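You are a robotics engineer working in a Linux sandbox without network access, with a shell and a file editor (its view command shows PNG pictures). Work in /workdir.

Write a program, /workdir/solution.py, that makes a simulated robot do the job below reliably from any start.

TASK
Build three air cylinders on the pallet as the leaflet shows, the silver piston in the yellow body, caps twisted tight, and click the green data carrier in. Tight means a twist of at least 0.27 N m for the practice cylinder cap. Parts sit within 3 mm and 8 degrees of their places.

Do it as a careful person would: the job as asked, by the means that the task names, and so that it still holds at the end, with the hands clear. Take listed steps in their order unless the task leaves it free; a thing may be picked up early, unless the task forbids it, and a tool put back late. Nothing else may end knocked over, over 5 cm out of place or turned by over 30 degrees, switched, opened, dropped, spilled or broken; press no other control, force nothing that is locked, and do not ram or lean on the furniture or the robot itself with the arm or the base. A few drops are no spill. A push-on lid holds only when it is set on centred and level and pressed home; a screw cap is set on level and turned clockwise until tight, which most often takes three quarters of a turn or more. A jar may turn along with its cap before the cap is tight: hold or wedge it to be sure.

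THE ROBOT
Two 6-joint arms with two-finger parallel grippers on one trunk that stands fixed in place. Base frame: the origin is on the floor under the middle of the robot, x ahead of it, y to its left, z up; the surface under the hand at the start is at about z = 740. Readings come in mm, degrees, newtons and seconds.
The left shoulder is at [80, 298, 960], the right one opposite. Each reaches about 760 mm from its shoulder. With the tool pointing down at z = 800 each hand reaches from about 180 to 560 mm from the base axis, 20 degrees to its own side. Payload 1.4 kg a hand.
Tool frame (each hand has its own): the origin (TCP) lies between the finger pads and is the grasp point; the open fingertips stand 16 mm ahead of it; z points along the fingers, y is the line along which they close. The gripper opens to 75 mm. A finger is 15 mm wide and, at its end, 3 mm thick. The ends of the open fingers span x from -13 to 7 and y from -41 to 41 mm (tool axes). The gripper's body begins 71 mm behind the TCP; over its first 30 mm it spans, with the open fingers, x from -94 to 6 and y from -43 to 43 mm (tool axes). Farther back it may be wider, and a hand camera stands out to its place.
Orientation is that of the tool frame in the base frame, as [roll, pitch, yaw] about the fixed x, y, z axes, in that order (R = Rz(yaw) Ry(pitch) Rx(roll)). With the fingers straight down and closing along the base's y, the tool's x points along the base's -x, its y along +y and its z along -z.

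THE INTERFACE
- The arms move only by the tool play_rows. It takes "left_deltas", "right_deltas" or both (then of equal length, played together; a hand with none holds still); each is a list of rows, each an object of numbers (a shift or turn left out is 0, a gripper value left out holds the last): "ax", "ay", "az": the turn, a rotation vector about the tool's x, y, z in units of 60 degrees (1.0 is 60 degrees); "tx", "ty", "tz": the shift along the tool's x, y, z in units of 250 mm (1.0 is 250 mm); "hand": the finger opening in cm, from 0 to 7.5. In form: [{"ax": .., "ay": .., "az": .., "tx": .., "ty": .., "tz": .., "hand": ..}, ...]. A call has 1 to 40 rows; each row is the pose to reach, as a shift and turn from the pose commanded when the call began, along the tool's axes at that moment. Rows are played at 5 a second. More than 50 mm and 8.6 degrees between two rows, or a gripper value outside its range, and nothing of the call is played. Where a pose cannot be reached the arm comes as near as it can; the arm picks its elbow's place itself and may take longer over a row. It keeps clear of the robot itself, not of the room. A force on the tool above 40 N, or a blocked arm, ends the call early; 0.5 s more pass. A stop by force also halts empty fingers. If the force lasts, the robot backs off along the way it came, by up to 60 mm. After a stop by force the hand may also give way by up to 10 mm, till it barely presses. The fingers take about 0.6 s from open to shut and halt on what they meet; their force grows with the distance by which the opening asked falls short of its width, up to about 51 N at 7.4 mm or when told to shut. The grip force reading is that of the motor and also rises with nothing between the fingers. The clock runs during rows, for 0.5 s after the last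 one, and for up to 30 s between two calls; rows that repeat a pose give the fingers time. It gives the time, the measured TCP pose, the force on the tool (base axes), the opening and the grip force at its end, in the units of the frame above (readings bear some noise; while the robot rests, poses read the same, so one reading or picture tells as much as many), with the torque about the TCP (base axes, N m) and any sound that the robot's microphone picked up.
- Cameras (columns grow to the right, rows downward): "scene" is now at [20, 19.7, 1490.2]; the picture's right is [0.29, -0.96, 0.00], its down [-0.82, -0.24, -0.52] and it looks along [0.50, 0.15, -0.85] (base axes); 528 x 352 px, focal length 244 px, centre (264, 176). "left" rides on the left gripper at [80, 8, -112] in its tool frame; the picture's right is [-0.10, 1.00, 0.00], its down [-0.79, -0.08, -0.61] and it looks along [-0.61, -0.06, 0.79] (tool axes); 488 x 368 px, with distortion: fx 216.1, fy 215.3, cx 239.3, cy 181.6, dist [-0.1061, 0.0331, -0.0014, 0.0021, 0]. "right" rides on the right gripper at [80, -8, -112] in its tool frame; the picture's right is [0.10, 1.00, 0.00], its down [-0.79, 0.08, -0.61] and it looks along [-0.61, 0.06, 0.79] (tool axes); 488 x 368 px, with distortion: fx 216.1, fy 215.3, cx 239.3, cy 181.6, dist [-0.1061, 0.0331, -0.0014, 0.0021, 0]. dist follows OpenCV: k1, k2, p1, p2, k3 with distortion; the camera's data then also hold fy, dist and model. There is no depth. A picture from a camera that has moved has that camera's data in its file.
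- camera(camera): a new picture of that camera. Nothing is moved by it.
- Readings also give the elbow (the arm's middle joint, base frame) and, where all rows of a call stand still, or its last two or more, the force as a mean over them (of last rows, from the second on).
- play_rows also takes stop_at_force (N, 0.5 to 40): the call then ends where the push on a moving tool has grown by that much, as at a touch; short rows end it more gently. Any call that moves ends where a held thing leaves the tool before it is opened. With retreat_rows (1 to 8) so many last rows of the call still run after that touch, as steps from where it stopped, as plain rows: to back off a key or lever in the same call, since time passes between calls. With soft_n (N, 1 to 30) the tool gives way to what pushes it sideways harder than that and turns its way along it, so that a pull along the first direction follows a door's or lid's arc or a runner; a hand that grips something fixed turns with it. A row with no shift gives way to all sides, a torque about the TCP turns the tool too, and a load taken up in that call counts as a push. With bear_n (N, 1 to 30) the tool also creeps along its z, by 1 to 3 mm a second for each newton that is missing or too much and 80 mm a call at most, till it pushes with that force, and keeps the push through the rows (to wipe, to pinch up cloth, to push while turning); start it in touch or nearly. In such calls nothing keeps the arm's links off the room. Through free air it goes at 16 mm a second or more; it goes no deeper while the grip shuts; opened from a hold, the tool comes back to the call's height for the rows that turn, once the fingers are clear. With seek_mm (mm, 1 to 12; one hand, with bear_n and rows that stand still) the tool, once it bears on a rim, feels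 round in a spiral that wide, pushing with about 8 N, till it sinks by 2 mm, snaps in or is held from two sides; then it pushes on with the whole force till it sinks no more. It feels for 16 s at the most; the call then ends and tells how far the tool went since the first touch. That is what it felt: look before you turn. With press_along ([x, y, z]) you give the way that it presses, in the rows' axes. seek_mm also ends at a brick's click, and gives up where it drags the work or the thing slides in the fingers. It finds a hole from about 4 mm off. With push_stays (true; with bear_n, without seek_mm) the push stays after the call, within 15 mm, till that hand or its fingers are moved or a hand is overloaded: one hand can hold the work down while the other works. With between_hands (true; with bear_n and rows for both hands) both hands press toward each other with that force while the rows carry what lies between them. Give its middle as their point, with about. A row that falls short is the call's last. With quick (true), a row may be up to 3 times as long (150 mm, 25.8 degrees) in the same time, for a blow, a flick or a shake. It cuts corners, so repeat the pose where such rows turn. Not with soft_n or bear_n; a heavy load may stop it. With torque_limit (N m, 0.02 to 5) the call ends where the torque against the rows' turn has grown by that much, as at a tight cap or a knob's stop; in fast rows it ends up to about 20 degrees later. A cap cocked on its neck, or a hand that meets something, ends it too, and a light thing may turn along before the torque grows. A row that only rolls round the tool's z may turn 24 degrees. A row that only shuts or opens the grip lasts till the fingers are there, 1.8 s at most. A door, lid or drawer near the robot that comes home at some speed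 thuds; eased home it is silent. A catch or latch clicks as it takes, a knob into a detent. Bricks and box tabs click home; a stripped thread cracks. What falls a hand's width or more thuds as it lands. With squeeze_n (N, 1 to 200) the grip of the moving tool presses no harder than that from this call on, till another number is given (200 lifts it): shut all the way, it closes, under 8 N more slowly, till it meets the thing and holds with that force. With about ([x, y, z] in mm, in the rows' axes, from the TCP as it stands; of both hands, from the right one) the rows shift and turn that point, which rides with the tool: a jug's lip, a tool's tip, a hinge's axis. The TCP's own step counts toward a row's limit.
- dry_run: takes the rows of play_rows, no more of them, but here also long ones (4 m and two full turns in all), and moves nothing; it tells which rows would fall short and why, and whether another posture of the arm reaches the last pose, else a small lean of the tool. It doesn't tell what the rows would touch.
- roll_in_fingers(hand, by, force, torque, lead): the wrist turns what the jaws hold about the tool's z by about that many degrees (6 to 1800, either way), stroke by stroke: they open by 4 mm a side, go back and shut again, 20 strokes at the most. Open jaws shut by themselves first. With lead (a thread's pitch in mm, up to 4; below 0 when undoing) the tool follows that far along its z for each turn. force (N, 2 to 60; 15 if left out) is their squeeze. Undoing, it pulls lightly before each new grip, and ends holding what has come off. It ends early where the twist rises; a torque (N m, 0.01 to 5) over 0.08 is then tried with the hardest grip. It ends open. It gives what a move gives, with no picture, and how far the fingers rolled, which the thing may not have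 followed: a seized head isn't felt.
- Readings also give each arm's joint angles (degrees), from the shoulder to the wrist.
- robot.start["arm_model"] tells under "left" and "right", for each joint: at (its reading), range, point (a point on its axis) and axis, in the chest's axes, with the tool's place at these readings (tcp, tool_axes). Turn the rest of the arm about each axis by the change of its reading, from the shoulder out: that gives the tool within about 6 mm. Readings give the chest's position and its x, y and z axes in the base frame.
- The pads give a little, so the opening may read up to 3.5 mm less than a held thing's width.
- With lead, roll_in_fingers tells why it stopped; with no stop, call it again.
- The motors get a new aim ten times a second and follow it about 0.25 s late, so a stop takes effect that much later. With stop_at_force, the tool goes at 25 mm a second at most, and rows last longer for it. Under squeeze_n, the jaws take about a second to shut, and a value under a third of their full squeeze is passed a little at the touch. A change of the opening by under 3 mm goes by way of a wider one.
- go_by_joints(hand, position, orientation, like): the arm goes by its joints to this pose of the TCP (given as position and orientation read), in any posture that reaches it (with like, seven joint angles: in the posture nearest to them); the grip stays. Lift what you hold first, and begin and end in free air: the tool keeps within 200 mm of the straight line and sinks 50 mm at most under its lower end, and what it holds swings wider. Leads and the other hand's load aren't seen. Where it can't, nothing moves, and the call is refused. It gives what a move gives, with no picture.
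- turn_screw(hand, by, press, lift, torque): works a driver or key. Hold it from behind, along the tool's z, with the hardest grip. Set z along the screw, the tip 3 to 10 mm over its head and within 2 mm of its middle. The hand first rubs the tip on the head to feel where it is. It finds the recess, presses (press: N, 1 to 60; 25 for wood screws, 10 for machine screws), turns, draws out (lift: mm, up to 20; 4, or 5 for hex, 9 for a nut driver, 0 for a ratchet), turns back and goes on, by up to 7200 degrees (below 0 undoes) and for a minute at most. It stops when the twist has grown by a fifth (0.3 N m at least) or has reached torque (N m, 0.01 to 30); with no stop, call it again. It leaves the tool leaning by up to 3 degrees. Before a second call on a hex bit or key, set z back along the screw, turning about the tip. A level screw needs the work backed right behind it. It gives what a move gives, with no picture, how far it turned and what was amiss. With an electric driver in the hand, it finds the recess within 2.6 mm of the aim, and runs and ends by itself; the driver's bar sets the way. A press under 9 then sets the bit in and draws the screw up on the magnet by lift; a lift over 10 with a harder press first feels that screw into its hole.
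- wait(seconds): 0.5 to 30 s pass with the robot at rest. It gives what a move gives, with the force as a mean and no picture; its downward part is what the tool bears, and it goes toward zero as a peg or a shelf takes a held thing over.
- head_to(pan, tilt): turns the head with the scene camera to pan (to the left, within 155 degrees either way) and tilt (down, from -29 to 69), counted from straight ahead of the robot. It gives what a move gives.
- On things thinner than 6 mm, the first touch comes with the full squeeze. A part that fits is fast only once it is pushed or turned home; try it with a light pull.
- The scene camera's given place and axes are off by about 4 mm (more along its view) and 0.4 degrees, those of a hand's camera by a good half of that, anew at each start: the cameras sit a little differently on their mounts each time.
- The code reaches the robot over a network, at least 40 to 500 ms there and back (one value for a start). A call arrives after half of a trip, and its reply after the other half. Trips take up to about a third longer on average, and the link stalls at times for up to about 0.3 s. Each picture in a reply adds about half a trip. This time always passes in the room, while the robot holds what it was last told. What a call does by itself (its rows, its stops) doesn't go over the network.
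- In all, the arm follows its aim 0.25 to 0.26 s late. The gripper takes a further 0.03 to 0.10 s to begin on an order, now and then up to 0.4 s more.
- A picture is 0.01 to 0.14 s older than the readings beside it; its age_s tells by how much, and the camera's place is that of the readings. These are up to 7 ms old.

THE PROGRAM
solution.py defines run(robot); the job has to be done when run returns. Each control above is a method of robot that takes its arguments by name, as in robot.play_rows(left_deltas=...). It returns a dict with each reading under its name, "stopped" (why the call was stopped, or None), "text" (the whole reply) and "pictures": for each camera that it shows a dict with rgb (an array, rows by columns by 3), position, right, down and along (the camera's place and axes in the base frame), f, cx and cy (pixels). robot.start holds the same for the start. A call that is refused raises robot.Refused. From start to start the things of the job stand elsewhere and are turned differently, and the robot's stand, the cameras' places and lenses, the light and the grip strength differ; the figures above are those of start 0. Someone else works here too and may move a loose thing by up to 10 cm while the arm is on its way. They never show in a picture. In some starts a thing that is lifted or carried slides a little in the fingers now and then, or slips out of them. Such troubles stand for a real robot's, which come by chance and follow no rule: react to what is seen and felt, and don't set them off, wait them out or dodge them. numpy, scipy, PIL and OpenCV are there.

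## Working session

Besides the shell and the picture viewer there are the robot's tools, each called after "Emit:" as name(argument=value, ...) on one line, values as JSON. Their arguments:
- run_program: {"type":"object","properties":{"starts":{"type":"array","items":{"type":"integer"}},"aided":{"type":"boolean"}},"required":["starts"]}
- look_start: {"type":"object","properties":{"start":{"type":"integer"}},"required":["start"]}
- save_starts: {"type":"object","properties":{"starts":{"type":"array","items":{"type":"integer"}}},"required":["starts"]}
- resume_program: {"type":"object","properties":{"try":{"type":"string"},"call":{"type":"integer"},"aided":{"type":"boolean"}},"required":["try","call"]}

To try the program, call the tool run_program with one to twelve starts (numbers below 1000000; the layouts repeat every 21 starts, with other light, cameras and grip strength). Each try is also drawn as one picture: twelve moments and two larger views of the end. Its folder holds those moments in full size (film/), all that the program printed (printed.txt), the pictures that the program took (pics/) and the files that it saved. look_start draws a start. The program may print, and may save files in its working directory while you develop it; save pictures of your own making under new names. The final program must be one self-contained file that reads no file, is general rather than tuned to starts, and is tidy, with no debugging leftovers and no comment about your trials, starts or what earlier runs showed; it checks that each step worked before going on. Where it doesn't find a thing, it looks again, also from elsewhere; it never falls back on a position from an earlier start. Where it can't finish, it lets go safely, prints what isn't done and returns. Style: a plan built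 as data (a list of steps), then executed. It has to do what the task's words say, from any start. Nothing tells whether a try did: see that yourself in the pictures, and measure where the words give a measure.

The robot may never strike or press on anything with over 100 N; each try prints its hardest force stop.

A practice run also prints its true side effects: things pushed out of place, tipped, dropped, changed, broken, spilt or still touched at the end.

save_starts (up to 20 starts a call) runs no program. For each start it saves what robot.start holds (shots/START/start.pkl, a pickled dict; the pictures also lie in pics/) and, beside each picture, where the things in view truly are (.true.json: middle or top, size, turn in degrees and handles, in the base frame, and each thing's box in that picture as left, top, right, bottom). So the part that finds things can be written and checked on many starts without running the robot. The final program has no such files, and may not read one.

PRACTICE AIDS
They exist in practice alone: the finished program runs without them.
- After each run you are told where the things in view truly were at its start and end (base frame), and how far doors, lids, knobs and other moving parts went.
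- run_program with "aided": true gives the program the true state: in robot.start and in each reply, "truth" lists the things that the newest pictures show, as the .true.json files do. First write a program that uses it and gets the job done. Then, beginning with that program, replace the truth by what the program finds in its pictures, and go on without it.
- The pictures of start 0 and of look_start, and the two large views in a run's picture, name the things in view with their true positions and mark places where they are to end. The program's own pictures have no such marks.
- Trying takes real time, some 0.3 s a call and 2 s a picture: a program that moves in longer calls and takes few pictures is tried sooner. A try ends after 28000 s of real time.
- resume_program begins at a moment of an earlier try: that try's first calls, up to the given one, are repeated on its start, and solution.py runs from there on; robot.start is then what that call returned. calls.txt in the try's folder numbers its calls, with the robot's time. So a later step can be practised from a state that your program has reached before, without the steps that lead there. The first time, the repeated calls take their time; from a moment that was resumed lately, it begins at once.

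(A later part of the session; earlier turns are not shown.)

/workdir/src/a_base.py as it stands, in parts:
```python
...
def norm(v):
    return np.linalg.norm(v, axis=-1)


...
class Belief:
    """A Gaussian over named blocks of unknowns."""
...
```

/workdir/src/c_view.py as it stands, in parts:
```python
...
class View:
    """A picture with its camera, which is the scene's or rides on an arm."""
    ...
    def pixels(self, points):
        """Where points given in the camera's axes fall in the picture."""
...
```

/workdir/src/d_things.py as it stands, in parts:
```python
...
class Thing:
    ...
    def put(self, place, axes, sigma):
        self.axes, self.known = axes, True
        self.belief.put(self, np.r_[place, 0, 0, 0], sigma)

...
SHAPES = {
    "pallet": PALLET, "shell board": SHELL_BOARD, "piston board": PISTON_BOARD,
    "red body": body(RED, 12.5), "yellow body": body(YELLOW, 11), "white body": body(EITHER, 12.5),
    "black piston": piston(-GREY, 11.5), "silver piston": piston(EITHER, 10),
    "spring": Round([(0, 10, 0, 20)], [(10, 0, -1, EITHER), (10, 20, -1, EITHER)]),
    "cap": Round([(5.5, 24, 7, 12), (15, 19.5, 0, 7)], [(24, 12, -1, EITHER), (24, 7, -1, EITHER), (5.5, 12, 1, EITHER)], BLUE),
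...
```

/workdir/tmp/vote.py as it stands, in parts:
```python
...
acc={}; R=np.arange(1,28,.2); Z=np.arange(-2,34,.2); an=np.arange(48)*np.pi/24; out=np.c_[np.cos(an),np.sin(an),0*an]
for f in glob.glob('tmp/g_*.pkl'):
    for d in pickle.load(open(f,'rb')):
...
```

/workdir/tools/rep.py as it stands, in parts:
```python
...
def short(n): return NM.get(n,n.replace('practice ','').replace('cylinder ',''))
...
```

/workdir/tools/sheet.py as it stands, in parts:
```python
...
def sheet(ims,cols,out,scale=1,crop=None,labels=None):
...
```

```bash
cd /workdir && cat src/c_view.py src/d_things.py
```

```text
# ---------------------------------------------------------------- pictures

GREY = np.ones(3) / 3
EITHER = np.zeros(3)
LENS_DOUBT = np.array([0.006, 1.0, 1.0])
# A finger as x, thickness and z in the tool's axes.
FINGER = np.array([(6, 0, 17), (-6, 0, 17), (6, 3, 17), (-6, 3, 17), (9, 4, -5), (-20, 4, -5), (11, 15, -40),
                   (-45, 15, -40), (12, 0, -66), (-62, 0, -62), (12, 22, -64), (-62, 22, -62)], float)


def camera_pose(picture):
    return np.array(picture["position"], float), rot(turn_of(np.array([picture[k] for k in ("right", "down", "along")]).T))


def sample(image, pixels):
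    """The image's values at pixel places of any shape."""
    flat = pixels.reshape(-1, 2).astype(np.float32)
    flat = np.pad(flat, ((0, -len(flat) % 512), (0, 0))).reshape(-1, 512, 2)
    values = cv2.remap(image, flat, None, cv2.INTER_LINEAR, borderMode=cv2.BORDER_REPLICATE)
    return values.reshape((-1,) + image.shape[2:])[:pixels.size // 2].reshape(pixels.shape[:-1] + image.shape[2:])


class View:
    """A picture with its camera, which is the scene's or rides on an arm."""

    def __init__(self, picture, belief, arm=None):
        self.rgb, self.belief, self.arm = np.asarray(picture["rgb"]), belief, arm
        self.given = camera_pose(picture)
        self.focal = np.array([picture["f"], picture.get("fy", picture["f"])])
        self.centre, self.dist = np.array([picture["cx"], picture["cy"]]), np.array(picture.get("dist", np.zeros(5)))
        self.hidden = np.ones(self.rgb.shape[:2], np.float32)
        self.hidden[3:-3, 3:-3] = 0
        if arm:
            self.hide_gripper()
        image = cv2.GaussianBlur(self.rgb.astype(np.float32), (0, 0), 0.7)
        self.image = image / np.float32(self.table_colour(image))
        self.slopes = {}

    def table_colour(self, image):
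        """The commonest pale grey of the picture, which stands for white."""
        pixels = image[self.hidden == 0][::7]
        pixels = pixels[(pixels.min(1) > 0.7 * pixels.max(1)) & (pixels.mean(1) > 45)]
        return np.median(pixels, axis=0) if len(pixels) > 50 else np.full(3, 128.0)

    def hide_gripper(self):
        mask = np.zeros(self.hidden.shape, np.uint8)
        eye, sight, _ = self.pose(self.arm)
        for side in (1, -1):
            pixels = self.pixels((FINGER * [1, side, 1] + [0, side * self.arm.width / 2, 0] - eye) @ sight)
            cv2.fillConvexPoly(mask, cv2.convexHull(np.int32(pixels.round())), 1)
        cv2.fillConvexPoly(mask, np.int32([(88, 240), (402, 240), (350, 368), (135, 368)]), 1)
        self.hidden = np.maximum(self.hidden, cv2.dilate(mask, np.ones((7, 7), np.uint8)))

    def pose(self, holder=None):
        """The camera's place, axes and their slopes: in the base frame, or in that of its own tool."""
        if self.arm is None:
            error = self.belief["scene"]
            return self.given[0] + error[:3], rot(error[3:]) @ self.given[1], self.belief.slopes({"scene": np.eye(6)})
        error, slopes = self.belief[self.arm.name, "mount"], self.belief.slopes({(self.arm.name, "mount"): np.eye(6)})
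        eye, sight = self.arm.mount[0] + error[:3], rot(error[3:]) @ self.arm.mount[1]
        if holder is self.arm:
            return eye, sight, slopes
        place, axes, tool_slopes = self.arm.true_pose(with_slopes=True)
        return place + axes @ eye, axes @ sight, carried(tool_slopes, axes @ eye) + turned(axes, slopes)

    def pixels(self, points):
        """Where points given in the camera's axes fall in the picture."""
        depth = np.maximum(points[..., 2], 1)
        x, y = np.clip(points[..., 0] / depth, -2, 2), np.clip(points[..., 1] / depth, -2, 2)
        k1, k2, p1, p2, k3 = self.dist
        r2 = x * x + y * y
        scale = 1 + r2 * (k1 + r2 * (k2 + r2 * k3))
        return self.centre + self.focal * np.stack([x * scale + 2 * p1 * x * y + p2 * (r2 + 2 * x * x),
                                                    y * scale + p1 * (r2 + 2 * y * y) + 2 * p2 * x * y], -1)

    def project(self, points):
        eye, sight, _ = self.pose()
        return self.pixels((np.asarray(points, float) - eye) @ sight)

    def relative(self, thing):
        """A thing's place and axes in the camera's axes, and their slopes."""
        own = thing.holder is not None and thing.holder is self.arm
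        eye, sight, camera_slopes = self.pose(thing.holder if own else None)
        place, axes, slopes = thing.local_pose() if own else thing.pose(with_slopes=True)
        return (place - eye) @ sight, sight.T @ axes, turned(sight.T, slopes - carried(camera_slopes, place - eye))

    def gradient(self, blur):
        if blur not in self.slopes:
            image = cv2.GaussianBlur(self.image, (0, 0), blur)
            self.slopes[blur] = [cv2.Sobel(image, -1, *order) * (blur + 0.7) / 8 for order in ((1, 0), (0, 1))]
        return self.slopes[blur]


@dataclass
class Edges:
    """Points on a thing's edges, in its own axes. The picture's value along colour rises toward side."""
    points: np.ndarray
    tangents: np.ndarray
    sides: np.ndarray
    colours: np.ndarray

    @staticmethod
    def join(parts):
        return Edges(*(np.vstack([getattr(part, key) for part in parts]) for key in Edges.__annotations__))

    def __getitem__(self, which):
        return Edges(*(getattr(self, key)[which] for key in Edges.__annotations__))

    def in_picture(self, view, place, axes):
        """The points' pixels, and the edges' directions and normals there."""
        pixels, ahead, aside = (view.pixels((self.points + 0.3 * way) @ axes.T + place)
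                                for way in (0, self.tangents, self.sides))
        along = unit(ahead - pixels)
        normals = along[:, ::-1] * [-1, 1]
        return pixels, along, normals * np.where(((aside - pixels) * normals).sum(1) < 0, -1, 1)[:, None]


def ring(centre, radius, count, outward, colour):
    angles = np.arange(count) * 2 * np.pi / count
    out = np.c_[np.cos(angles), np.sin(angles), 0 * angles]
    return Edges(centre + radius * out, np.cross(UP, out), outward * out, np.tile(colour, (count, 1)))


def stroke(a, b, count, side, colour):
    a, b = np.array(a, float), np.array(b, float)
    return Edges(a + (b - a) * ((np.arange(count) + 0.5) / count)[:, None],
                 *(np.tile(v, (count, 1)) for v in (unit(b - a), unit(side), colour)))


def strength(change, colours):
    """How strongly a change of colour speaks for an edge of the expected kind."""
    return np.where(colours.any(-1), (change * colours).sum(-1), norm(change) / np.sqrt(3))


def find_edges(view, edges, place, axes, reach):
    """For each point the nearest clear edge across it: its pixel, the normal and a weight."""
    pixels, along, normals = edges.in_picture(view, place, axes)
    steps = np.arange(-reach - 1, reach + 1.01, 0.5)
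    grid = (pixels[:, None, None] + steps[:, None, None] * normals[:, None, None]
            + np.array([-1, 0, 1])[:, None] * along[:, None, None])
    values = sample(view.image, grid).mean(2)
    rise, steps = strength(values[:, 2:] - values[:, :-2], edges.colours[:, None]), steps[2:-2]
    before, here, after = rise[:, :-2], rise[:, 1:-1], rise[:, 2:]
    merit = (here >= before) * (here > after) * np.sqrt(np.maximum(here, 0)) * np.exp(-0.8 * (steps / reach) ** 2)
    best = np.arange(len(pixels)), merit.argmax(1)
    offset = steps[best[1]] + 0.25 * (before - after)[best] / np.minimum((before - 2 * here + after)[best], -1e-6)
    found = pixels + normals * np.where(merit[best] > 0, offset, 0)[:, None]
    return found, normals, np.clip((here[best] - 0.005) / 0.025, 0, 1) * (merit[best] > 0)


def scatter(view, edges, place, axes, spread, count):
    """A few promising twists of a thing, picked from many that its spread allows."""
    edges = edges[::max(1, len(edges.points) // 90)]
    pixels, along, normals = edges.in_picture(view, place, axes)
    values, vectors = np.linalg.eigh(spread)
    root = vectors * np.sqrt(np.maximum(values, 0))
    effect = pixel_slopes(view, edges.points @ axes.T, place).reshape(-1, 6) @ root / np.sqrt(len(pixels))
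    sizes = np.linalg.svd(effect, compute_uv=False)
    if sizes[0] < 1.0:
        return [np.zeros(6)]
    number = int(np.clip(30 * np.prod(np.maximum(sizes * 1.6, 1)), 200, 12000))
    draws = np.random.default_rng(0).normal(size=(number, 6)) * 1.3
    twists = draws @ root.T
    spots = view.pixels(np.einsum("kij,nj->kni", rot(twists[:, 3:]), edges.points @ axes.T) + place + twists[:, None, :3])
    dx, dy = (sample(image, spots) for image in view.gradient(1.0 if number < 3000 else 1.8))
    across = strength(dx * normals[:, :1] + dy * normals[:, 1:], edges.colours)
    lengthwise = norm(dx * along[:, :1] + dy * along[:, 1:]) / np.sqrt(3)
    merit = ((across - lengthwise) / (abs(across) + lengthwise + 0.02) * (1 - sample(view.hidden, spots))).mean(1)
    merit -= 0.002 * (draws ** 2).sum(1)
    picks = []
    for _ in range(count):
        best = merit.argmax()
        picks.append(twists[best])
        merit[norm(spots - spots[best]).mean(1) < 3] = -9
    return picks


def pixel_slopes(view, arms, place):
    """How the pixels of points (arms from place, in the camera's axes) move with a twist about place."""
    base = view.pixels(arms + place)
    by_shift = np.stack([view.pixels(arms + place + 0.01 * step) - base for step in np.eye(3)], -1) / 0.01
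    return np.concatenate([by_shift, np.cross(arms[:, None], by_shift)], -1)


@dataclass
class Match:
    """A thing fitted to a picture: the twist from where it was believed, and how good the fit is."""
    twist: np.ndarray
    information: np.ndarray
    pull: np.ndarray
    quality: float
    count: int
    surprise: float


def refine(view, edges, place, axes, spread, twist, reaches=(4, 3, 2, 2)):
    """Fits the edges to the picture, starting from a twist and held by the spread."""
    prior = np.linalg.inv(spread + np.diag([1e-4] * 3 + [1e-9] * 3))
    for reach in reaches:
        now = place + twist[:3], rot(twist[3:]) @ axes
        found, normals, weights = find_edges(view, edges, *now, reach)
        seen = sample(view.hidden, found) < 0.1
        arms = edges.points @ now[1].T
        slopes = np.einsum("ni,nij->nj", normals, pixel_slopes(view, arms, now[0]))
        target = ((found - view.pixels(arms + now[0])) * normals).sum(1) + slopes @ twist
        for _ in range(4):
            miss = target - slopes @ twist
            trust = seen * weights / (1 + (miss / (0.3 * reach)) ** 2) / (0.5 + seen.sum() / 200)
            information, pull = slopes.T @ (slopes * trust[:, None]), slopes.T @ (trust * target)
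            twist = np.linalg.solve(information + prior, pull)
    agreement = weights * np.exp(-0.5 * ((target - slopes @ twist) / 0.8) ** 2)
    return Match(twist, information, pull, agreement[seen].sum() / (seen.sum() + 3), seen.sum(), twist @ prior @ twist)


# ---------------------------------------------------------------- the things

@dataclass
class Plate:
    """A flat carrier with round pockets (x, y, radius); its origin lies on the table."""
    half: tuple
    top: float
    pockets: list
    colour: np.ndarray = field(default_factory=lambda: EITHER)
    base: tuple = None
    label: tuple = None

    def edges(self, eye):
        parts = [ring(np.array([x, y, self.top - 0.5]), r, int(10 + 1.1 * r), 1, GREY) for x, y, r in self.pockets]
        for out in np.array([(1.0, 0, 0), (-1, 0, 0), (0, 1, 0), (0, -1, 0)]):
            def side(half, height, toward, colour):
                middle, run = out * (*half, 0) + height * UP, np.cross(UP, out) * (half[0] - 11, half[1] - 11, 0)
                return stroke(middle - run, middle + run, int(norm(run) / 4), toward, colour)
            facing = eye @ out > abs(out[:2]) @ self.half + 15
            parts.append(side(self.half, self.top, -out, GREY if facing else self.colour))
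            if facing and self.base:
                parts += [side(self.base[:2], 0, -UP, GREY), side(self.half, self.base[2], UP, GREY)]
            elif facing:
                parts.append(side(self.half, 0, -UP, EITHER))
        if self.label:
            x0, x1, y0, y1 = self.label
            corners = np.array([(x0, y0, self.top), (x1, y0, self.top), (x1, y1, self.top), (x0, y1, self.top)])
            for a, b in zip(corners, np.roll(corners, -1, 0)):
                gap = 1.5 * unit(b - a)
                parts.append(stroke(a + gap, b - gap, int(norm(b - a) / 4) + 1, np.cross(UP, b - a), GREY))
        return Edges.join(parts)

    def contains(self, points, margin=0.0):
        return ((abs(points[..., :2]) < np.add(self.half, margin)).all(-1)
                & (points[..., 2] < self.top + margin) & (points[..., 2] > -margin))

    @property
    def radius(self):
        return norm(np.array(self.half))


@dataclass
class Round:
    """A part made of tubes (inner radius, outer radius, foot, top) about its z axis."""
    tubes: list
    rims: list
    colour: np.ndarray = field(default_factory=lambda: EITHER)

    def edges(self, eye):
        parts = [ring(z * UP, r, int(12 + 1.3 * r), outward, colour) for r, z, outward, colour in self.rims]
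        toward = unit(eye * [1, 1, 0])
        for _, r, foot, top in self.tubes:
            near = r / max(norm(eye[:2]), r + 1)
            if top - foot > 6 and norm(eye[:2]) > 0.3 * abs(eye[2] - top) + r:
                for sign in (1, -1):
                    out = toward * near + sign * np.cross(UP, toward) * np.sqrt(1 - near ** 2)
                    parts.append(stroke(r * out + (foot + 1) * UP, r * out + (top - 1) * UP, int((top - foot) / 3), -out, self.colour))
        edges = Edges.join(parts)
        rays = edges.points[:, None] + unit(eye - edges.points)[:, None] * np.arange(2.0, 60, 1.5)[:, None]
        return edges[~self.contains(rays, -0.25).any(1)]

    def contains(self, points, margin=0.0):
        r, z = norm(points[..., :2]), points[..., 2]
        return np.any([(r > (inner - margin if inner else -1)) & (r < outer + margin) & (z > foot - margin) & (z < top + margin)
                       for inner, outer, foot, top in self.tubes], axis=0)

    @property
    def radius(self):
        return max(tube[1] for tube in self.tubes)

    @property
    def top(self):
        return max(tube[3] for tube in self.tubes)


class Fingers:
    """The outline of a hand's fingers, which shows how its camera sits."""

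    def __init__(self, arm):
        self.holder, self.shape = arm, self

    def local_pose(self):
        return np.zeros(3), np.eye(3), np.zeros((6, len(self.holder.belief.mean)))

    def edges(self, eye):
        lines = [((-7.4, 0, 13), (-41.1, 0, -37), 14, (-1, 0, 0.6)), ((7, 2.7, 12), (8, 3.7, 2), 4, (0, 1, 0)),
                 ((9, 4.2, -10), (10, 13.05, -36), 10, (0, 1, 0)), ((10, 16, -42), (11, 20.7, -58), 8, (0, 1, 0)),
                 ((4.5, 0.5, 17.6), (4.5, 2.5, 17.6), 2, (0.3, 0, 1))]
        gap = np.array([0, self.holder.width / 2, 0])
        return Edges.join([stroke((a + gap) * flip, (b + gap) * flip, count, side * flip, GREY)
                           for a, b, count, side in lines for flip in np.array([(1, 1, 1), (1, -1, 1)])])


class Thing:
    """A thing and its believed pose: in the base frame, or in that of the tool that holds it."""

    def __init__(self, belief, name, shape):
        self.belief, self.name, self.shape = belief, name, shape
        self.holder, self.axes, self.known = None, np.eye(3), False
        belief.put(self, np.zeros(6), np.zeros(6))

    def put(self, place, axes, sigma):
        self.axes, self.known = axes, True
        self.belief.put(self, np.r_[place, 0, 0, 0], sigma)

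    def local_pose(self):
        values = self.belief[self]
        return values[:3].copy(), rot(values[3:]) @ self.axes, self.belief.slopes({self: np.eye(6)})

    def pose(self, with_slopes=False):
        if self.holder is None and not with_slopes:
            values = self.belief[self]
            return values[:3].copy(), rot(values[3:]) @ self.axes
        place, axes, slopes = self.local_pose()
        if self.holder:
            origin, frame, tool_slopes = self.holder.true_pose(with_slopes=True)
            slopes = turned(frame, slopes) + carried(tool_slopes, frame @ place)
            place, axes = origin + frame @ place, frame @ axes
        return (place, axes, slopes) if with_slopes else (place, axes)

    def hand_to(self, holder):
        """From now on the thing rides with this arm's tool, or stays in the room if that is None."""
        place, axes, slopes = self.pose(with_slopes=True)
        if holder:
            origin, frame, tool_slopes = holder.true_pose(with_slopes=True)
            slopes = turned(frame.T, slopes - carried(tool_slopes, place - origin))
            place, axes = (place - origin) @ frame, frame.T @ axes
        self.holder, self.axes = holder, axes
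        self.belief.derive(self, np.r_[place, 0, 0, 0], slopes)

    def contains(self, points, margin=0.0):
        place, axes = self.pose()
        return self.shape.contains((points - place) @ axes, margin)


def body(colour, bore):
    return Round([(20, 24, 0, 30), (bore, bore + 2.5, 0, 24), (0, 24, 0, 4)],
                 [(24, 30, -1, EITHER), (20, 30, 1, GREY), (24, 0, -1, EITHER)], colour)


def piston(colour, radius):
    return Round([(0, radius, 0, 4), (0, 4.5, 4, 28)], [(radius, 0, -1, colour), (radius, 4, -1, colour), (4.5, 28, -1, colour)], colour)


RED, YELLOW, BLUE, GREEN = np.array([(1, -0.5, -0.5), (0.5, 0.5, -1), (-0.7, -0.2, 0.9), (-0.6, 1, -0.4)])
PALLET = Plate((107.8, 57.3), 26, [(x, 14, 25.5) for x in (-76, 0, 76)] + [(0, -40, 6.6)],
               base=(110, 60, 13), label=(27.6, 75.1, -48.9, -34.6))
SHELL_BOARD = Plate((110, 80), 14, [(x, -42, 25.1) for x in (-76, 0, 76)])
PISTON_BOARD = Plate((100, 80), 14, [(x, y, r) for x in (-76, 0, 76) for y, r in ((-50, 12.4), (0, 11))] + [(0, 50, 7)], GREY)
SHAPES = {
    "pallet": PALLET, "shell board": SHELL_BOARD, "piston board": PISTON_BOARD,
    "red body": body(RED, 12.5), "yellow body": body(YELLOW, 11), "white body": body(EITHER, 12.5),
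    "black piston": piston(-GREY, 11.5), "silver piston": piston(EITHER, 10),
    "spring": Round([(0, 10, 0, 20)], [(10, 0, -1, EITHER), (10, 20, -1, EITHER)]),
    "cap": Round([(5.5, 24, 7, 12), (15, 19.5, 0, 7)], [(24, 12, -1, EITHER), (24, 7, -1, EITHER), (5.5, 12, 1, EITHER)], BLUE),
    "carrier": Round([(0, 10, 7, 19), (0, 6, 0, 7)], [(10, 19, -1, EITHER), (10, 7, -1, EITHER)], GREEN),
}


def visible_edges(view, thing, place, axes, others):
    """The thing's edges that nothing hides from the camera."""
    edges = thing.shape.edges(-place @ axes)
    if isinstance(thing, Fingers):
        return edges
    eye, sight, _ = view.pose()
    points = (edges.points @ axes.T + place) @ sight.T + eye
    rays = points[:, None] + unit(eye - points)[:, None] * np.r_[3:30:3.0, 30:130:6.0][:, None]
    clear = np.ones(len(points), bool)
    for other in others:
        if other is not thing and other.known:
            clear &= ~other.contains(rays, 0.0 if isinstance(other.shape, Plate) else 1.5).any(1)
    return edges[clear]


def match(view, thing, others=()):
    """The best fit of a thing to the picture near where it is believed; None if too little shows."""
    place, axes, slopes = view.relative(thing)
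    if place[2] < 20:
        return None
    spread = view.belief.spread(slopes)
    edges = visible_edges(view, thing, place, axes, others)
    if len(edges.points) < 12:
        return None
    fits = [refine(view, edges, place, axes, spread, twist) for twist in scatter(view, edges, place, axes, spread, 4)]
    best = max(fits, key=lambda fit: fit.quality * np.sqrt(fit.count) * (1 - 0.003 * fit.surprise))
    edges = visible_edges(view, thing, place + best.twist[:3], rot(best.twist[3:]) @ axes, others)
    if len(edges.points) < 12:
        return None
    best = refine(view, edges, place, axes, spread, best.twist, (2.5, 2))
    return best if best.count >= 12 else None


def adopt(view, thing, fit):
    """Takes a fit into the belief."""
    belief, (place, axes, slopes) = view.belief, view.relative(thing)
    before = belief.mean.copy()
    for _ in range(3 if norm(fit.twist[3:]) > DEG else 1):
        now, turn, slopes = view.relative(thing)
        linear = np.r_[now - place, turn_of(turn @ axes.T)] - slopes @ (belief.mean - before)
        blend = belief.cov @ slopes.T @ np.linalg.inv(np.eye(6) + fit.information @ belief.spread(slopes))
        belief.mean = before + blend @ (fit.pull - fit.information @ linear)
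    belief.cov -= blend @ fit.information @ slopes @ belief.cov
    belief.cov = (belief.cov + belief.cov.T) / 2
```

```bash
cd /workdir && cat dev/aid.py dev/log.py tools/build.py tools/gather.py tools/ps.py; ls runs
```

```text
NM={'practice pallet':'pallet','cylinder shell board':'shell board','piston and spring board':'piston board','practice cylinder cap':'cap','data carrier':'carrier','practice spring':'spring'}
def short(n): return NM.get(n,n.replace('practice ','').replace('cylinder ',''))
class W:
    def __init__(s,robot):
        s.robot=robot; s.B=B=Belief(); s.arms={h:Arm(robot,B,h) for h in('left','right')}; B.put('scene',np.zeros(6),np.r_[4,4,4,[.4*DEG]*3])
        for h,a in s.arms.items():
            v=View(robot.start['pictures'][h],B,a); v.hidden*=0; F=Fingers(a); f=match(v,F); adopt(v,F,f)
            s.park(a)
        robot.head_to(pan=8,tilt=60); r=robot.camera(camera='scene'); s.things=[]
        for t in r['truth']:
            n=short(t['name'])
            if n in SHAPES:
                th=Thing(B,n,SHAPES[n]); th.t=t; c=np.array(t['centre'])
                if t['tilt']: ax=rot(UP*t['yaw']*DEG)@rot([np.pi/2,0,0]); c=c-ax[:,2]*10
                else: ax=rot(UP*t['yaw']*DEG); c[2]=t['foot_top_z'][0]
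                th.put(c,ax,[.4,.4,.05,0,0,.4*DEG*isinstance(th.shape,Plate)]); s.things.append(th)
    def park(s,a):
        a.follow([a.solve(np.array([230,a.side*480,960.]),tool_axes(a.side*40*DEG,0))[0]])
    def get(s,n,k=0): return [t for t in s.things if t.name==n][k]
    def look(s,a,parts=(),tag=''):
        r=s.robot.camera(camera=a.name); v=View(r['pictures'][a.name],s.B,a); o=''
        for th in [t for t in s.things if isinstance(t.shape,Plate)]+list(parts):
            if norm(v.relative(th)[0])>380: continue
            f=match(v,th,s.things)
            if f and f.count>(50 if isinstance(th.shape,Plate) else 12):
                o+=' %s q%.2f n%d s%.0f %s'%(th.name[:6],f.quality,f.count,f.surprise,f.twist[:3].round(1))
                if f.quality>.45 and f.surprise<40: adopt(v,th,f)
        print('look',tag,o); s.truth=r['truth']
        return v
    def tilt_for(s,a,p,yawoff=0):
        for t in range(0,55,3):
            q,ok=a.joints_for(p,tool_axes(a.heading(p)+yawoff,t*DEG))
            if ok and q[2]>36*DEG: return t*DEG
    def travel(s,a,p,ax,opening=None,z=880):
        o,f=a.true_pose(a.q); path=[]
        if o[2]<z-20: a.go(np.r_[o[:2]-unit(o[:2]-a.points[0,:2])*10,z],f)
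        a.follow([a.joints_for(np.r_[p[:2]-unit(p[:2]-a.points[0,:2])*25,z],ax)[0]],opening); a.go(p,ax)
    def tr(s,th):
        p=th.pose()[0]+th.pose()[1][:,2]*th.shape.top/2
        c=[t for t in s.truth if short(t['name'])==th.name]
        if not c: return 'unseen'
        t=min(c,key=lambda t:norm(t['centre']-p)); return '%s est-true %s tilt %s est %.1f z %s yaw %s'%(th.name,p-t['centre'],t['tilt'],lean_of(th.pose()[1][:,2])/DEG,t['foot_top_z'],t['yaw'])
    def pick(s,a,th,tipz,tilt,opening,squeeze=30,yawoff=0):
        c=th.pose()[0]; ax=tool_axes(a.heading(c)+yawoff,tilt); tip=np.array([0,0,13.])
        pose=lambda up:(th.pose()[0]+UP*(tipz+4+up)-ax@tip,ax)
        s.travel(a,*pose(th.shape.top-tipz+25),opening=75); s.look(a,[th],'hover')
        a.go(*pose(th.shape.top-tipz+5),opening=opening); s.look(a,[th],'near')
        a.trim(*pose(th.shape.top-tipz+5),tip,1.0,3); a.go(*pose(0),step=8); a.trim(*pose(0),tip,.7,1.0); print('trim',a.trimmed)
        r=a.grip(0,squeeze); th.hand_to(a); print('grip',a.width,r[a.name+'_gripper_force'],th.local_pose()[0])
        p,A,sl=th.local_pose(); mid=p+A[:,2]*(tipz+4)
        s.B.loosen(th,[.5,2,.3,2*DEG,1*DEG,0]); H=np.vstack([carried(sl,mid-p)[1],np.cross(A[:,2],[0,1,0])@sl[3:]])
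        s.B.learn(H,np.array([-mid[1],-A[1,2]]),np.diag([.2,.5*DEG])**2)
        a.shift(UP*40,10); s.look(a,[th],'held'); print(s.tr(th),th.local_pose()[0])
    def over(s,a,th,target,yaw):
        p,A,_=th.local_pose(); f=tool_axes(yaw,np.arccos(-A[2,2])*np.sign(-A[0,2])*-1 if 0 else 0)
        f=tool_axes(yaw,0); f=turn_between(f@A[:,2],UP)@f
        return target-f@p,f,p
import pickle, time, traceback
np.set_printoptions(precision=2,suppress=True,linewidth=200)
class Logged:
    def __init__(s,robot):
        s.r=robot; s.start=robot.start; s.Refused=robot.Refused; s.log=[('start',{},robot.start)]
    def __getattr__(s,name):
        def call(**kw):
            try: r=getattr(s.r,name)(**kw)
            except s.Refused as e:
                s.log.append((name,kw,('refused',str(e)))); raise
            s.log.append((name,kw,r)); return r
        return call
_run=run
def run(robot):
    L=Logged(robot); t=time.process_time()
    try: _run(L)
    except Exception: print(traceback.format_exc())
    finally:
        pickle.dump(L.log,open('log.pkl','wb')); print('calls',len(L.log),'cpu',round(time.process_time()-t))
import sys,glob
src=''.join(open(f).read() for f in sorted(glob.glob('/workdir/src/*.py')))
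for extra in sys.argv[1:]:
    src+='\n'+open('/workdir/dev/'+extra+'.py').read()
open('/workdir/solution.py','w').write(src)
compile(src,'solution.py','exec')
"""Collects (picture, camera pose, per-thing alignment) from logs with truth."""
import sys; sys.path.insert(0,'/workdir/tools')
from rep import *
def truth_pose(t):
    c=np.array(t['centre'],float); n=short(t['name'])
    if t['tilt']>3: return None
    c[2]=t['foot_top_z'][0]; return c,rot(UP*t['yaw']*DEG)
def entries(path):
    L=pickle.load(open(path,'rb'))
    if isinstance(L[0][1],dict) and 'time' in L[0][1]:
        yield 'start',L[0][1]
        for e in L[1:]:
            if e[0]=='j': yield 'j',e[1],e[2],e[3]
            if e[0]=='pic': yield 'pic',e[1],e[2],(e[3] if len(e)>3 else None)
    else:
        yield 'start',L[0][2]; A={h:Arm(Fake(L[0][2]),Belief(),h) for h in('left','right')}
        for n,kw,r in L[1:]:
            if n=='camera': yield 'pic',kw['camera'],r['pictures'][kw['camera']],r.get('truth')
            for h,a in A.items():
                if n=='play_rows' and h+'_deltas' in kw:
                    o,F=a.chain(a.aim)[:2]; row=kw[h+'_deltas'][-1]; g=lambda ks:np.array([row.get(k,0) for k in ks]); a.take(r)
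                    a.aim=a.solve(o+F@g(('tx','ty','tz'))*250,F@rot(g(('ax','ay','az'))*60*DEG),a.q)[0] if not r['stopped'] else a.q
                    yield 'j',h,a.aim,r
                if n=='go_by_joints' and kw['hand']==h:
                    a.take(r); a.aim=a.solve(np.array(kw['position']),Rotation.from_euler('xyz',kw['orientation'],degrees=True).as_matrix(),a.q)[0]; yield 'j',h,a.aim,r
def gather(path):
    out=[]; E=entries(path); st=next(E)[1]; B=Belief(); rb=Fake(st); arms={h:Arm(rb,B,h) for h in('left','right')}
    for h,a in arms.items():
        v=View(st['pictures'][h],B,a); v.hidden*=0; F=Fingers(a); adopt(v,F,match(v,F))
    pool={}; last=st['truth']
    for e in E:
        if e[0]=='j': a=arms[e[1]]; a.aim=e[2]; a.take(e[3]); continue
        if e[1]=='scene': continue
        a=arms[e[1]]; a.take_camera(e[2]); v=View(e[2],B,a); T=e[3] or last; things=[]; cnt={}
        for t in T:
            n=short(t['name'])
            if n in SHAPES and truth_pose(t):
                cnt[n]=cnt.get(n,0)+1; th=pool.setdefault((n,cnt[n]),None) or Thing(B,n,SHAPES[n]); pool[n,cnt[n]]=th
                th.put(*truth_pose(t),[.5,.5,.3,0,0,.4*DEG*isinstance(th.shape,Plate)]); th.t=t; things.append(th)
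        things.sort(key=lambda t:not isinstance(t.shape,Plate)); got=[]
        for th in things:
            p,A,sl=v.relative(th); plate=isinstance(th.shape,Plate)
            if norm(p)>(330 if plate else 230) or p[2]<30: continue
            f=match(v,th,things)
            if f and f.count>(50 if plate else 15) and f.quality>(.55 if plate else .3):
                got.append(dict(name=th.name,t=th.t,rel=(p+f.twist[:3],rot(f.twist[3:])@A),q=f.quality))
                if plate and f.surprise<50: adopt(v,th,f)
        out.append(dict(run=path,hand=e[1],pic=e[2],hidden=v.hidden>0,cam=v.pose()[:2],got=got,truth=T,width=a.width,tool=a.true_pose()))
    return out
if __name__=='__main__':
    for p in sys.argv[1:]:
        o=gather(p+'/log.pkl'); pickle.dump(o,open('/workdir/tmp/g_%s.pkl'%p.rstrip('/').split('/')[-1],'wb')); print(p,len(o),sum(len(x['got']) for x in o))
import sys; sys.path.insert(0,'/workdir/tools')
from sheet import *
L=pickle.load(open(sys.argv[1]+'/log.pkl','rb'))
P=[r['pictures'][k['camera']]['rgb'][::-1,::-1] for n,k,r in L if n=='camera' and k['camera']!='scene']
a,b=(int(v) for v in sys.argv[2].split(':')); m=int(sys.argv[3]) if len(sys.argv)>3 else 80
idx=list(range(len(P)))[a:b]
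sheet([P[i] for i in idx],8,'/workdir/tmp/a.png',scale=120/m,crop=(250-m,215-m,250+m,210+m),labels=idx)
003_start3
004_start3
005_start17
005_start3
005_start9
006_start13
006_start15
006_start2
006_start4
006_start6
006_start7
007_start3
008_start3
009_start3
010_start0
011_start0
012_start0
013_start3
014_start0
015_start0
016_start0
```

View /workdir/start0/pics/000_scene.png

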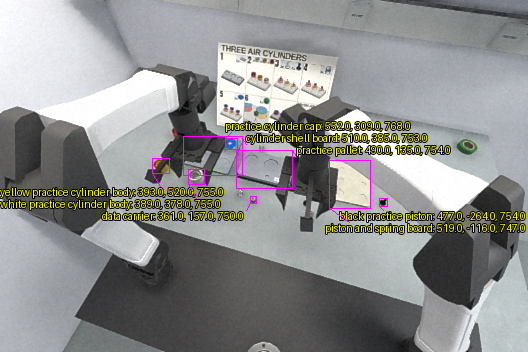

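```bash
cd /workdir && cat dev/e3.py dev/e4.py dev/e5.py; cat tools/rep.py tools/sheet.py tools/plot.py; ls runs/011_start0 runs/011_start0/film; python -c "
import pickle
s=pickle.load(open('shots/0/start.pkl','rb'))
print(s.keys())
import json
for t in json.load(open('shots/0/pics/000_scene.true.json')): print(t)
"; ls shots/0 shots/0/pics
```

```text
def run(robot):
    w=W(robot); a=w.arms['left']; pal=w.get('pallet')
    def seat(x,y,z): p,A=pal.pose(); return p+A@[x,y,z]
    def state(tag,th,base): print(tag,'foot',th.pose()[0]-base,'F',a.force,'w',a.width,a.reply['stopped'],[l for l in a.reply['text'].split('\n') if 'sound' in l or 'hear' in l])
    def put(th,base,rim,depth,rel,extra=(),off=np.zeros(3),push=5):
        yaw=a.heading(base())
        w.travel(a,*w.over(a,th,base()+UP*(rim+30),yaw)[:2]); w.look(a,[th]+list(extra),'over')
        a.go(*w.over(a,th,base()+UP*(rim+8),yaw)[:2],step=10); w.look(a,[th]+list(extra),'over2'); print(w.tr(th))
        a.trim(*w.over(a,th,base()+UP*(rim+4)+off,yaw)); print('trim',a.trimmed); state('above',th,base())
        a.shift(-UP*(th.pose()[0][2]-base()[2]-rim+3),2,free=False); state('in',th,base())
        a.shift(-UP*(th.pose()[0][2]-base()[2]-rim+depth),2,free=False); state('down',th,base())
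        w.look(a,[],'down'); print(w.tr(th))
        a.grip(rel); th.hand_to(None); th.put(base(),np.eye(3),[1,1,2,0,0,0]); a.shift(UP*45,10); a.grip(75); w.look(a,[],'after'); print(w.tr(th))
    wb=w.get('white body'); base=lambda:seat(76,14,22)
    t=max(w.tilt_for(a,base()+UP*60),w.tilt_for(a,wb.pose()[0]+UP*50)); print('tilt',t/DEG)
    w.pick(a,wb,14,t,68); put(wb,base,4,9,62)
    w.look(a,[wb],'body'); print(w.tr(wb)); base=lambda:wb.pose()[0]
    ps=min([x for x in w.things if x.name=='black piston'],key=lambda x:-x.pose()[0][1])
    w.pick(a,ps,18,t,30); put(ps,base,26,14,16,[wb])
    sp=min([x for x in w.things if x.name=='spring'],key=lambda x:norm(x.pose()[0]-[374,209,740]))
    w.pick(a,sp,11,t,40); put(sp,base,32,15,26,[wb])
    cap=min([x for x in w.things if x.name=='cap'],key=lambda x:x.pose()[0][1])
    t=max(t,w.tilt_for(a,cap.pose()[0]+UP*50)); w.pick(a,cap,7.5,t,62); put(cap,base,32,16,62,[wb])
    dc=w.get('carrier'); base=lambda:seat(0,-40,19)
    w.pick(a,dc,10,0,40); put(dc,base,7,22,35)
def run(robot):
    w=W(robot); a=w.arms['left']; pal=w.get('pallet')
    def seat(x,y,z): p,A=pal.pose(); return p+A@[x,y,z]
    def state(tag,th,base): print(tag,'foot',th.pose()[0]-base,'F',a.force,'w',a.width,a.reply['stopped'],[l for l in a.reply['text'].split('\n') if 'sound' in l or 'hear' in l])
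    def put(th,base,rim,depth,rel,extra=(),off=np.zeros(3),push=5):
        yaw=a.heading(base())
        w.travel(a,*w.over(a,th,base()+UP*(rim+30),yaw)[:2]); w.look(a,[th]+list(extra),'over')
        a.go(*w.over(a,th,base()+UP*(rim+8),yaw)[:2],step=10); w.look(a,[th]+list(extra),'over2'); print(w.tr(th))
        a.trim(*w.over(a,th,base()+UP*(rim+4)+off,yaw)); print('trim',a.trimmed); state('above',th,base())
        a.shift(-UP*(th.pose()[0][2]-base()[2]-rim+3),2,free=False); state('in',th,base())
        a.shift(-UP*(th.pose()[0][2]-base()[2]-rim+depth),2,free=False); state('down',th,base())
        w.look(a,[],'down'); print(w.tr(th))
        a.shift(UP*1,free=False); a.grip(rel); th.hand_to(None); th.put(base(),np.eye(3),[1,1,2,0,0,0]); a.shift(UP*45,10); a.grip(75); w.look(a,[],'after'); print(w.tr(th))
    wb=w.get('white body'); base=lambda:seat(76,14,22)
    t=max(w.tilt_for(a,base()+UP*60),w.tilt_for(a,wb.pose()[0]+UP*50)); print('tilt',t/DEG)
    w.pick(a,wb,14,t,68); put(wb,base,4,9,62)
    w.look(a,[wb],'body'); print(w.tr(wb)); base=lambda:wb.pose()[0]
    cap=min([x for x in w.things if x.name=='cap'],key=lambda x:x.pose()[0][1])
    t=max(t,w.tilt_for(a,cap.pose()[0]+UP*50)); w.pick(a,cap,9.5,t,62,squeeze=200)
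    th=cap; yaw=a.heading(base())+30*DEG; rim=30
    w.travel(a,*w.over(a,th,base()+UP*(rim+30),yaw)[:2]); w.look(a,[th,wb],'over')
    a.go(*w.over(a,th,base()+UP*(rim+8),yaw)[:2],step=10); w.look(a,[th,wb],'over2'); print(w.tr(th))
    a.trim(*w.over(a,th,base()+UP*(rim+4),yaw)); print('trim',a.trimmed); state('above',th,base())
    a.shift(-UP*(th.pose()[0][2]-base()[2]-rim+3),2,free=False); state('in',th,base())
    a.shift(-UP*(th.pose()[0][2]-base()[2]-23+6),2,free=False); state('down',th,base())
    w.look(a,[],'down'); print(w.tr(th)); print(w.tr(wb))
    def twist(by,press,n):
        c=th.pose()[0]; o,f=a.true_pose(a.q); q=a.q
        for k in range(1,n+1):
            R=rot(-UP*by*k*DEG); q0=q; q,ok=a.joints_for(c+R@(o-c),R@f,q)
            J=a.jacobian(q)[2]; way=np.sign(q-q0)*(abs(q-q0)>.05*DEG)
            load=J.T@np.r_[0,0,-press,0,0,0]/STIFFNESS
            r=a.play([q+a.pulling(way)+load]*3); rr=robot.camera(camera='left'); w.truth=rr['truth']
            print(k*by,ok,'lag',(a.aim-a.q)/DEG,'F',a.force,'M',r['left_moment'],[(t['yaw'],t['foot_top_z'][1]) for t in w.truth if norm(np.array(t['centre'])[:2]-c[:2])<9],r['stopped'],[l for l in r['text'].split('\n') if not any(l.startswith(p) for p in('time','left','right','chest','head'))])
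    twist(8,5,11)
def run(robot):
    w=W(robot); a=w.arms['left']; pal=w.get('pallet')
    def seat(x,y,z): p,A=pal.pose(); return p+A@[x,y,z]
    def state(tag,th,base): print(tag,'foot',th.pose()[0]-base,'F',a.force,'w',a.width,a.reply['stopped'],[l for l in a.reply['text'].split('\n') if 'sound' in l or 'hear' in l])
    def put(th,base,rim,depth,rel,extra=(),off=np.zeros(3),push=5):
        yaw=a.heading(base())
        w.travel(a,*w.over(a,th,base()+UP*(rim+30),yaw)[:2]); w.look(a,[th]+list(extra),'over')
        a.go(*w.over(a,th,base()+UP*(rim+8),yaw)[:2],step=10); w.look(a,[th]+list(extra),'over2'); print(w.tr(th))
        a.trim(*w.over(a,th,base()+UP*(rim+4)+off,yaw)); print('trim',a.trimmed); state('above',th,base())
        a.shift(-UP*(th.pose()[0][2]-base()[2]-rim+3),2,free=False); state('in',th,base())
        a.shift(-UP*(th.pose()[0][2]-base()[2]-rim+depth),2,free=False); state('down',th,base())
        w.look(a,[],'down'); print(w.tr(th))
        a.shift(UP*1,free=False); a.grip(rel); th.hand_to(None); th.put(base(),np.eye(3),[1,1,2,0,0,0]); a.shift(UP*45,10); a.grip(75); w.look(a,[],'after'); print(w.tr(th))
    wb=w.get('white body'); base=lambda:seat(-76,14,22)
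    t=max(w.tilt_for(a,base()+UP*60),w.tilt_for(a,wb.pose()[0]+UP*50)); print('tilt',t/DEG)
    w.pick(a,wb,14,t,68); put(wb,base,4,9,62)
    w.look(a,[wb],'body'); print(w.tr(wb)); base=lambda:wb.pose()[0]
    cap=min([x for x in w.things if x.name=='cap'],key=lambda x:x.pose()[0][1])
    t=max(t,w.tilt_for(a,cap.pose()[0]+UP*50)); w.pick(a,cap,9.5,t,62,squeeze=200)
    th=cap; yaw=a.heading(base())+50*DEG; rim=30
    w.travel(a,*w.over(a,th,base()+UP*(rim+30),yaw)[:2]); w.look(a,[th,wb],'over')
    a.go(*w.over(a,th,base()+UP*(rim+8),yaw)[:2],step=10); w.look(a,[th,wb],'over2'); print(w.tr(th))
    a.trim(*w.over(a,th,base()+UP*(rim+4),yaw)); print('trim',a.trimmed); state('above',th,base())
    a.shift(-UP*(th.pose()[0][2]-base()[2]-rim+3),2,free=False); state('in',th,base())
    a.shift(-UP*(th.pose()[0][2]-base()[2]-23+6),2,free=False); state('down',th,base())
    w.look(a,[],'down'); print(w.tr(th)); print(w.tr(wb))
    def twist(by,press,n):
        c=th.pose()[0]; o,f=a.true_pose(a.q); q=a.q
        for k in range(1,n+1):
            R=rot(-UP*by*k*DEG); q0=q; q,ok=a.joints_for(c+R@(o-c),R@f,q)
            J=a.jacobian(q)[2]; way=np.sign(q-q0)*(abs(q-q0)>.05*DEG)
            load=J.T@np.r_[0,0,-press,0,0,0]/STIFFNESS
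            r=a.play([q+a.pulling(way)+load]*3); rr=robot.camera(camera='left'); w.truth=rr['truth']
            print(k*by,ok,'lag',(a.aim-a.q)/DEG,'F',a.force,'M',r['left_moment'],[(t['yaw'],t['foot_top_z'][1]) for t in w.truth if norm(np.array(t['centre'])[:2]-c[:2])<9],r['stopped'],[l for l in r['text'].split('\n') if not any(l.startswith(p) for p in('time','left','right','chest','head'))])
    for stroke_ in range(5):
        twist(16,8,6)
        a.follow([a.q]); a.grip(58); th.hand_to(None); w.look(a,[wb],'open'); print(w.tr(th),w.tr(wb))
        p,f=a.true_pose(); c=th.pose()[0]; 
        path=[a.q]
        for k in range(1,13): R=rot(UP*8*k*DEG); path.append(a.joints_for(c+R@(p-c)+UP*8*min(1,k/2),R@f,path[-1])[0])
        a.follow(path[1:],70); w.look(a,[wb],'back'); c2=wb.pose()[0]+UP*23
        a.trim(c2+R@(p-c),R@f,np.array([0,0,15.]),.7,.8); print(a.trimmed); th.put(c2,np.eye(3),[.3,.3,.3,0,0,0]); a.grip(0,200); th.hand_to(a); print('w',a.width)
import sys,pickle,glob,time
sys.path.insert(0,'/workdir/tools')
for f in sorted(glob.glob('/workdir/src/[a-d]_*.py')): exec(compile(open(f).read(),f,'exec'))
from sheet import *
np.set_printoptions(precision=2,suppress=True,linewidth=200)
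NM={'practice pallet':'pallet','cylinder shell board':'shell board','piston and spring board':'piston board','practice cylinder cap':'cap','data carrier':'carrier','practice spring':'spring'}
def short(n): return NM.get(n,n.replace('practice ','').replace('cylinder ',''))
class Fake:
    def __init__(s,st): s.start=st
def overlay(view,things,others=(),k=3):
    im=cv2.resize(view.rgb,None,fx=k,fy=k,interpolation=cv2.INTER_CUBIC)
    for t in things:
        p,a,_=view.relative(t)
        if p[2]<20: continue
        e=visible_edges(view,t,p,a,others)
        if len(e.points)==0: continue
        for u in e.in_picture(view,p,a)[0]:
            if isinstance(t,Fingers) or sample(view.hidden,u[None])[0]<.1: cv2.circle(im,tuple(int(v) for v in (u+.5)*k),1,(255,0,255),-1)
    return im
def replay(path,verbose=False):
    L=pickle.load(open(path,'rb')); B=Belief(); rb=Fake(L[0][1]); arms={h:Arm(rb,B,h) for h in('left','right')}; B.put('scene',np.zeros(6),np.r_[4,4,4,[.4*DEG]*3])
    for h,a in arms.items():
        v=View(rb.start['pictures'][h],B,a); v.hidden*=0; F=Fingers(a); f=match(v,F); adopt(v,F,f)
        if verbose: print(h,'fingers',round(f.quality,2),B[h,'mount'][:3])
    T={}
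    for e in [('pic',0,0,rb.start['truth'])]+L:
        if e[0]=='pic' and len(e)>3:
            for t in e[3]: T.setdefault((t['name'],tuple(t['centre'])),t)
    things=[]
    for t in T.values():
        n=short(t['name'])
        if n in SHAPES and not(isinstance(SHAPES[n],Plate) and any(x.name==n for x in things)):
            th=Thing(B,n,SHAPES[n]); th.t=t; c=np.array(t['centre'])
            if t['tilt']: ax=rot(UP*t['yaw']*DEG)@rot([np.pi/2,0,0]); c=c-ax[:,2]*10
            else: ax=rot(UP*t['yaw']*DEG); c[2]=t['foot_top_z'][0]
            th.put(c,ax,[.3,.3,.05,0,0,.3*DEG*isinstance(th.shape,Plate)]); things.append(th)
    for e in L:
        if e[0]=='j': a=arms[e[1]]; a.aim=e[2]; a.take(e[3])
        if e[0]=='pic':
            a=arms.get(e[1])
            if a: a.take_camera(e[2])
            v=View(e[2],B,a); o=''
            for th in things:
                if isinstance(th.shape,Plate):
                    p=v.relative(th)[0]
                    if a and norm(p)>380: continue
                    f=match(v,th,things)
                    if f and f.count>50:
                        o+=' %s q%.2f n%d s%.0f %s'%(th.name[:6],f.quality,f.count,f.surprise,f.twist[:3])
                        if f.quality>.5 and f.surprise<40: adopt(v,th,f)
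            if verbose: print(e[1],e[4][:12] if len(e)>4 else '',o)
            yield v,things,e
if __name__=='__main__':
    t=time.time()
    for v,th,e in replay(sys.argv[1],True): pass
    print(time.time()-t)
import sys,pickle,numpy as np,cv2
from PIL import Image
def sheet(ims,cols,out,scale=1,crop=None,labels=None):
    o=[]
    for i,im in enumerate(ims):
        if crop: im=im[crop[1]:crop[3],crop[0]:crop[2]]
        im=cv2.resize(np.ascontiguousarray(im),None,fx=scale,fy=scale,interpolation=cv2.INTER_CUBIC)
        if labels: cv2.putText(im,str(labels[i]),(3,16),0,0.55,(255,255,0),1,cv2.LINE_AA)
        o.append(im)
    h=max(i.shape[0] for i in o); w=max(i.shape[1] for i in o); rows=-(-len(o)//cols)
    W=np.zeros((rows*h,cols*w,3),np.uint8)
    for i,im in enumerate(o): W[(i//cols)*h:(i//cols)*h+im.shape[0],(i%cols)*w:(i%cols)*w+im.shape[1]]=im
    Image.fromarray(W).save(out)
def rgb(r): return list(r['pictures'].values())[0]['rgb']
import numpy as np,cv2
def scat(x,y,c=None,w=380,h=380,title='',line=False):
    x,y=np.array(x,float),np.array(y,float); im=np.full((h,w,3),255,np.uint8)
    x0,x1,y0,y1=x.min(),x.max()+1e-9,y.min(),y.max()+1e-9
    X=lambda v:int(35+(v-x0)/(x1-x0)*(w-45)); Y=lambda v:int(h-20-(v-y0)/(y1-y0)*(h-40))
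    def ticks(a,b):
        s=10**np.floor(np.log10((b-a)/2)); s*=[1,2,5][int(np.searchsorted([7,14],(b-a)/s))]; return np.arange(np.ceil(a/s),b/s)*s
    for v in ticks(x0,x1): cv2.line(im,(X(v),0),(X(v),h-18),(220,)*3); cv2.putText(im,'%g'%round(v,4),(X(v)-8,h-4),0,.35,(0,0,0))
    for v in ticks(y0,y1): cv2.line(im,(30,Y(v)),(w,Y(v)),(220,)*3); cv2.putText(im,'%g'%round(v,4),(0,Y(v)+3),0,.35,(0,0,0))
    col=np.zeros((len(x),3),int) if c is None else cv2.applyColorMap(np.uint8((np.array(c)-np.min(c))/(np.ptp(c)+1e-9)*255)[:,None],cv2.COLORMAP_JET)[:,0,::-1]
    for i in range(len(x)):
        cv2.circle(im,(X(x[i]),Y(y[i])),2 if line else 3,tuple(int(v) for v in col[i]),-1)
        if line and i: cv2.line(im,(X(x[i]),Y(y[i])),(X(x[i-1]),Y(y[i-1])),(120,120,120))
    cv2.putText(im,title,(40,12),0,.45,(200,0,0)); return im
runs/011_start0:
calls.txt
film
film.png
log.pkl
pics
printed.txt
solution.py

runs/011_start0/film:
00_0s.png
01_8s.png
02_20s.png
03_31s.png
04_42s.png
05_55s.png
06_69s.png
07_81s.png
08_93s.png
09_104s.png
10_117s.png
11_126s.png
dict_keys(['stopped', 'text', 'time', 'left_position', 'left_orientation', 'left_contact_force', 'left_moment', 'left_gripper_width', 'left_gripper_force', 'left_joint angles', 'left_elbow', 'right_position', 'right_orientation', 'right_contact_force', 'right_moment', 'right_gripper_width', 'right_gripper_force', 'right_joint angles', 'right_elbow', 'chest position', 'chest axes', 'head pan, tilt', 'pictures', 'arm_model'])
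time_s
things
shots/0:
pics
start.pkl

shots/0/pics:
000_left.json
000_left.png
000_left.true.json
000_right.json
000_right.png
000_right.true.json
000_scene.json
000_scene.png
000_scene.true.json
```

```bash
cd /workdir && cat > tmp/crops.py <<'E'
import sys; sys.path.insert(0,'/workdir/tools')
from rep import *
import collections
C=collections.defaultdict(list)
for f in sorted(glob.glob('tmp/g_*.pkl')):
    for o in pickle.load(open(f,'rb')):
        B=Belief(); B.put('scene',np.zeros(6),np.zeros(6)); v=View(o['pic'],B)
        for t in o['truth']:
            n=short(t['name'])
            if n in SHAPES and isinstance(SHAPES[n],Round):
                p=(np.array(t['centre'])-o['cam'][0])@o['cam'][1]
                if p[2]<40: continue
                u=v.pixels(p)
                if 40<u[0]<448 and 40<u[1]<225 and not o['hidden'][int(u[1]),int(u[0])] and norm(p)<215:
                    h=int(216*(SHAPES[n].radius+13)/p[2]); im=cv2.getRectSubPix(v.rgb,(2*h,2*h),tuple(u.astype(float)))[::-1,::-1]
                    C[n].append((norm(p),cv2.resize(im,(130,130),interpolation=cv2.INTER_CUBIC),f))
ims=[]
for n in ['carrier','black piston','silver piston','spring','cap','yellow body','white body','red body']:
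    c=sorted(C[n],key=lambda x:x[0]); print(n,len(c))
    idx=np.linspace(0,len(c)-1,10).astype(int); ims+=[c[i][1] for i in idx]
sheet(ims,10,'tmp/a.png')
E
python tmp/crops.py
```

```text
carrier 23
black piston 41
silver piston 6
spring 77
cap 89
yellow body 9
white body 70
red body 7
```

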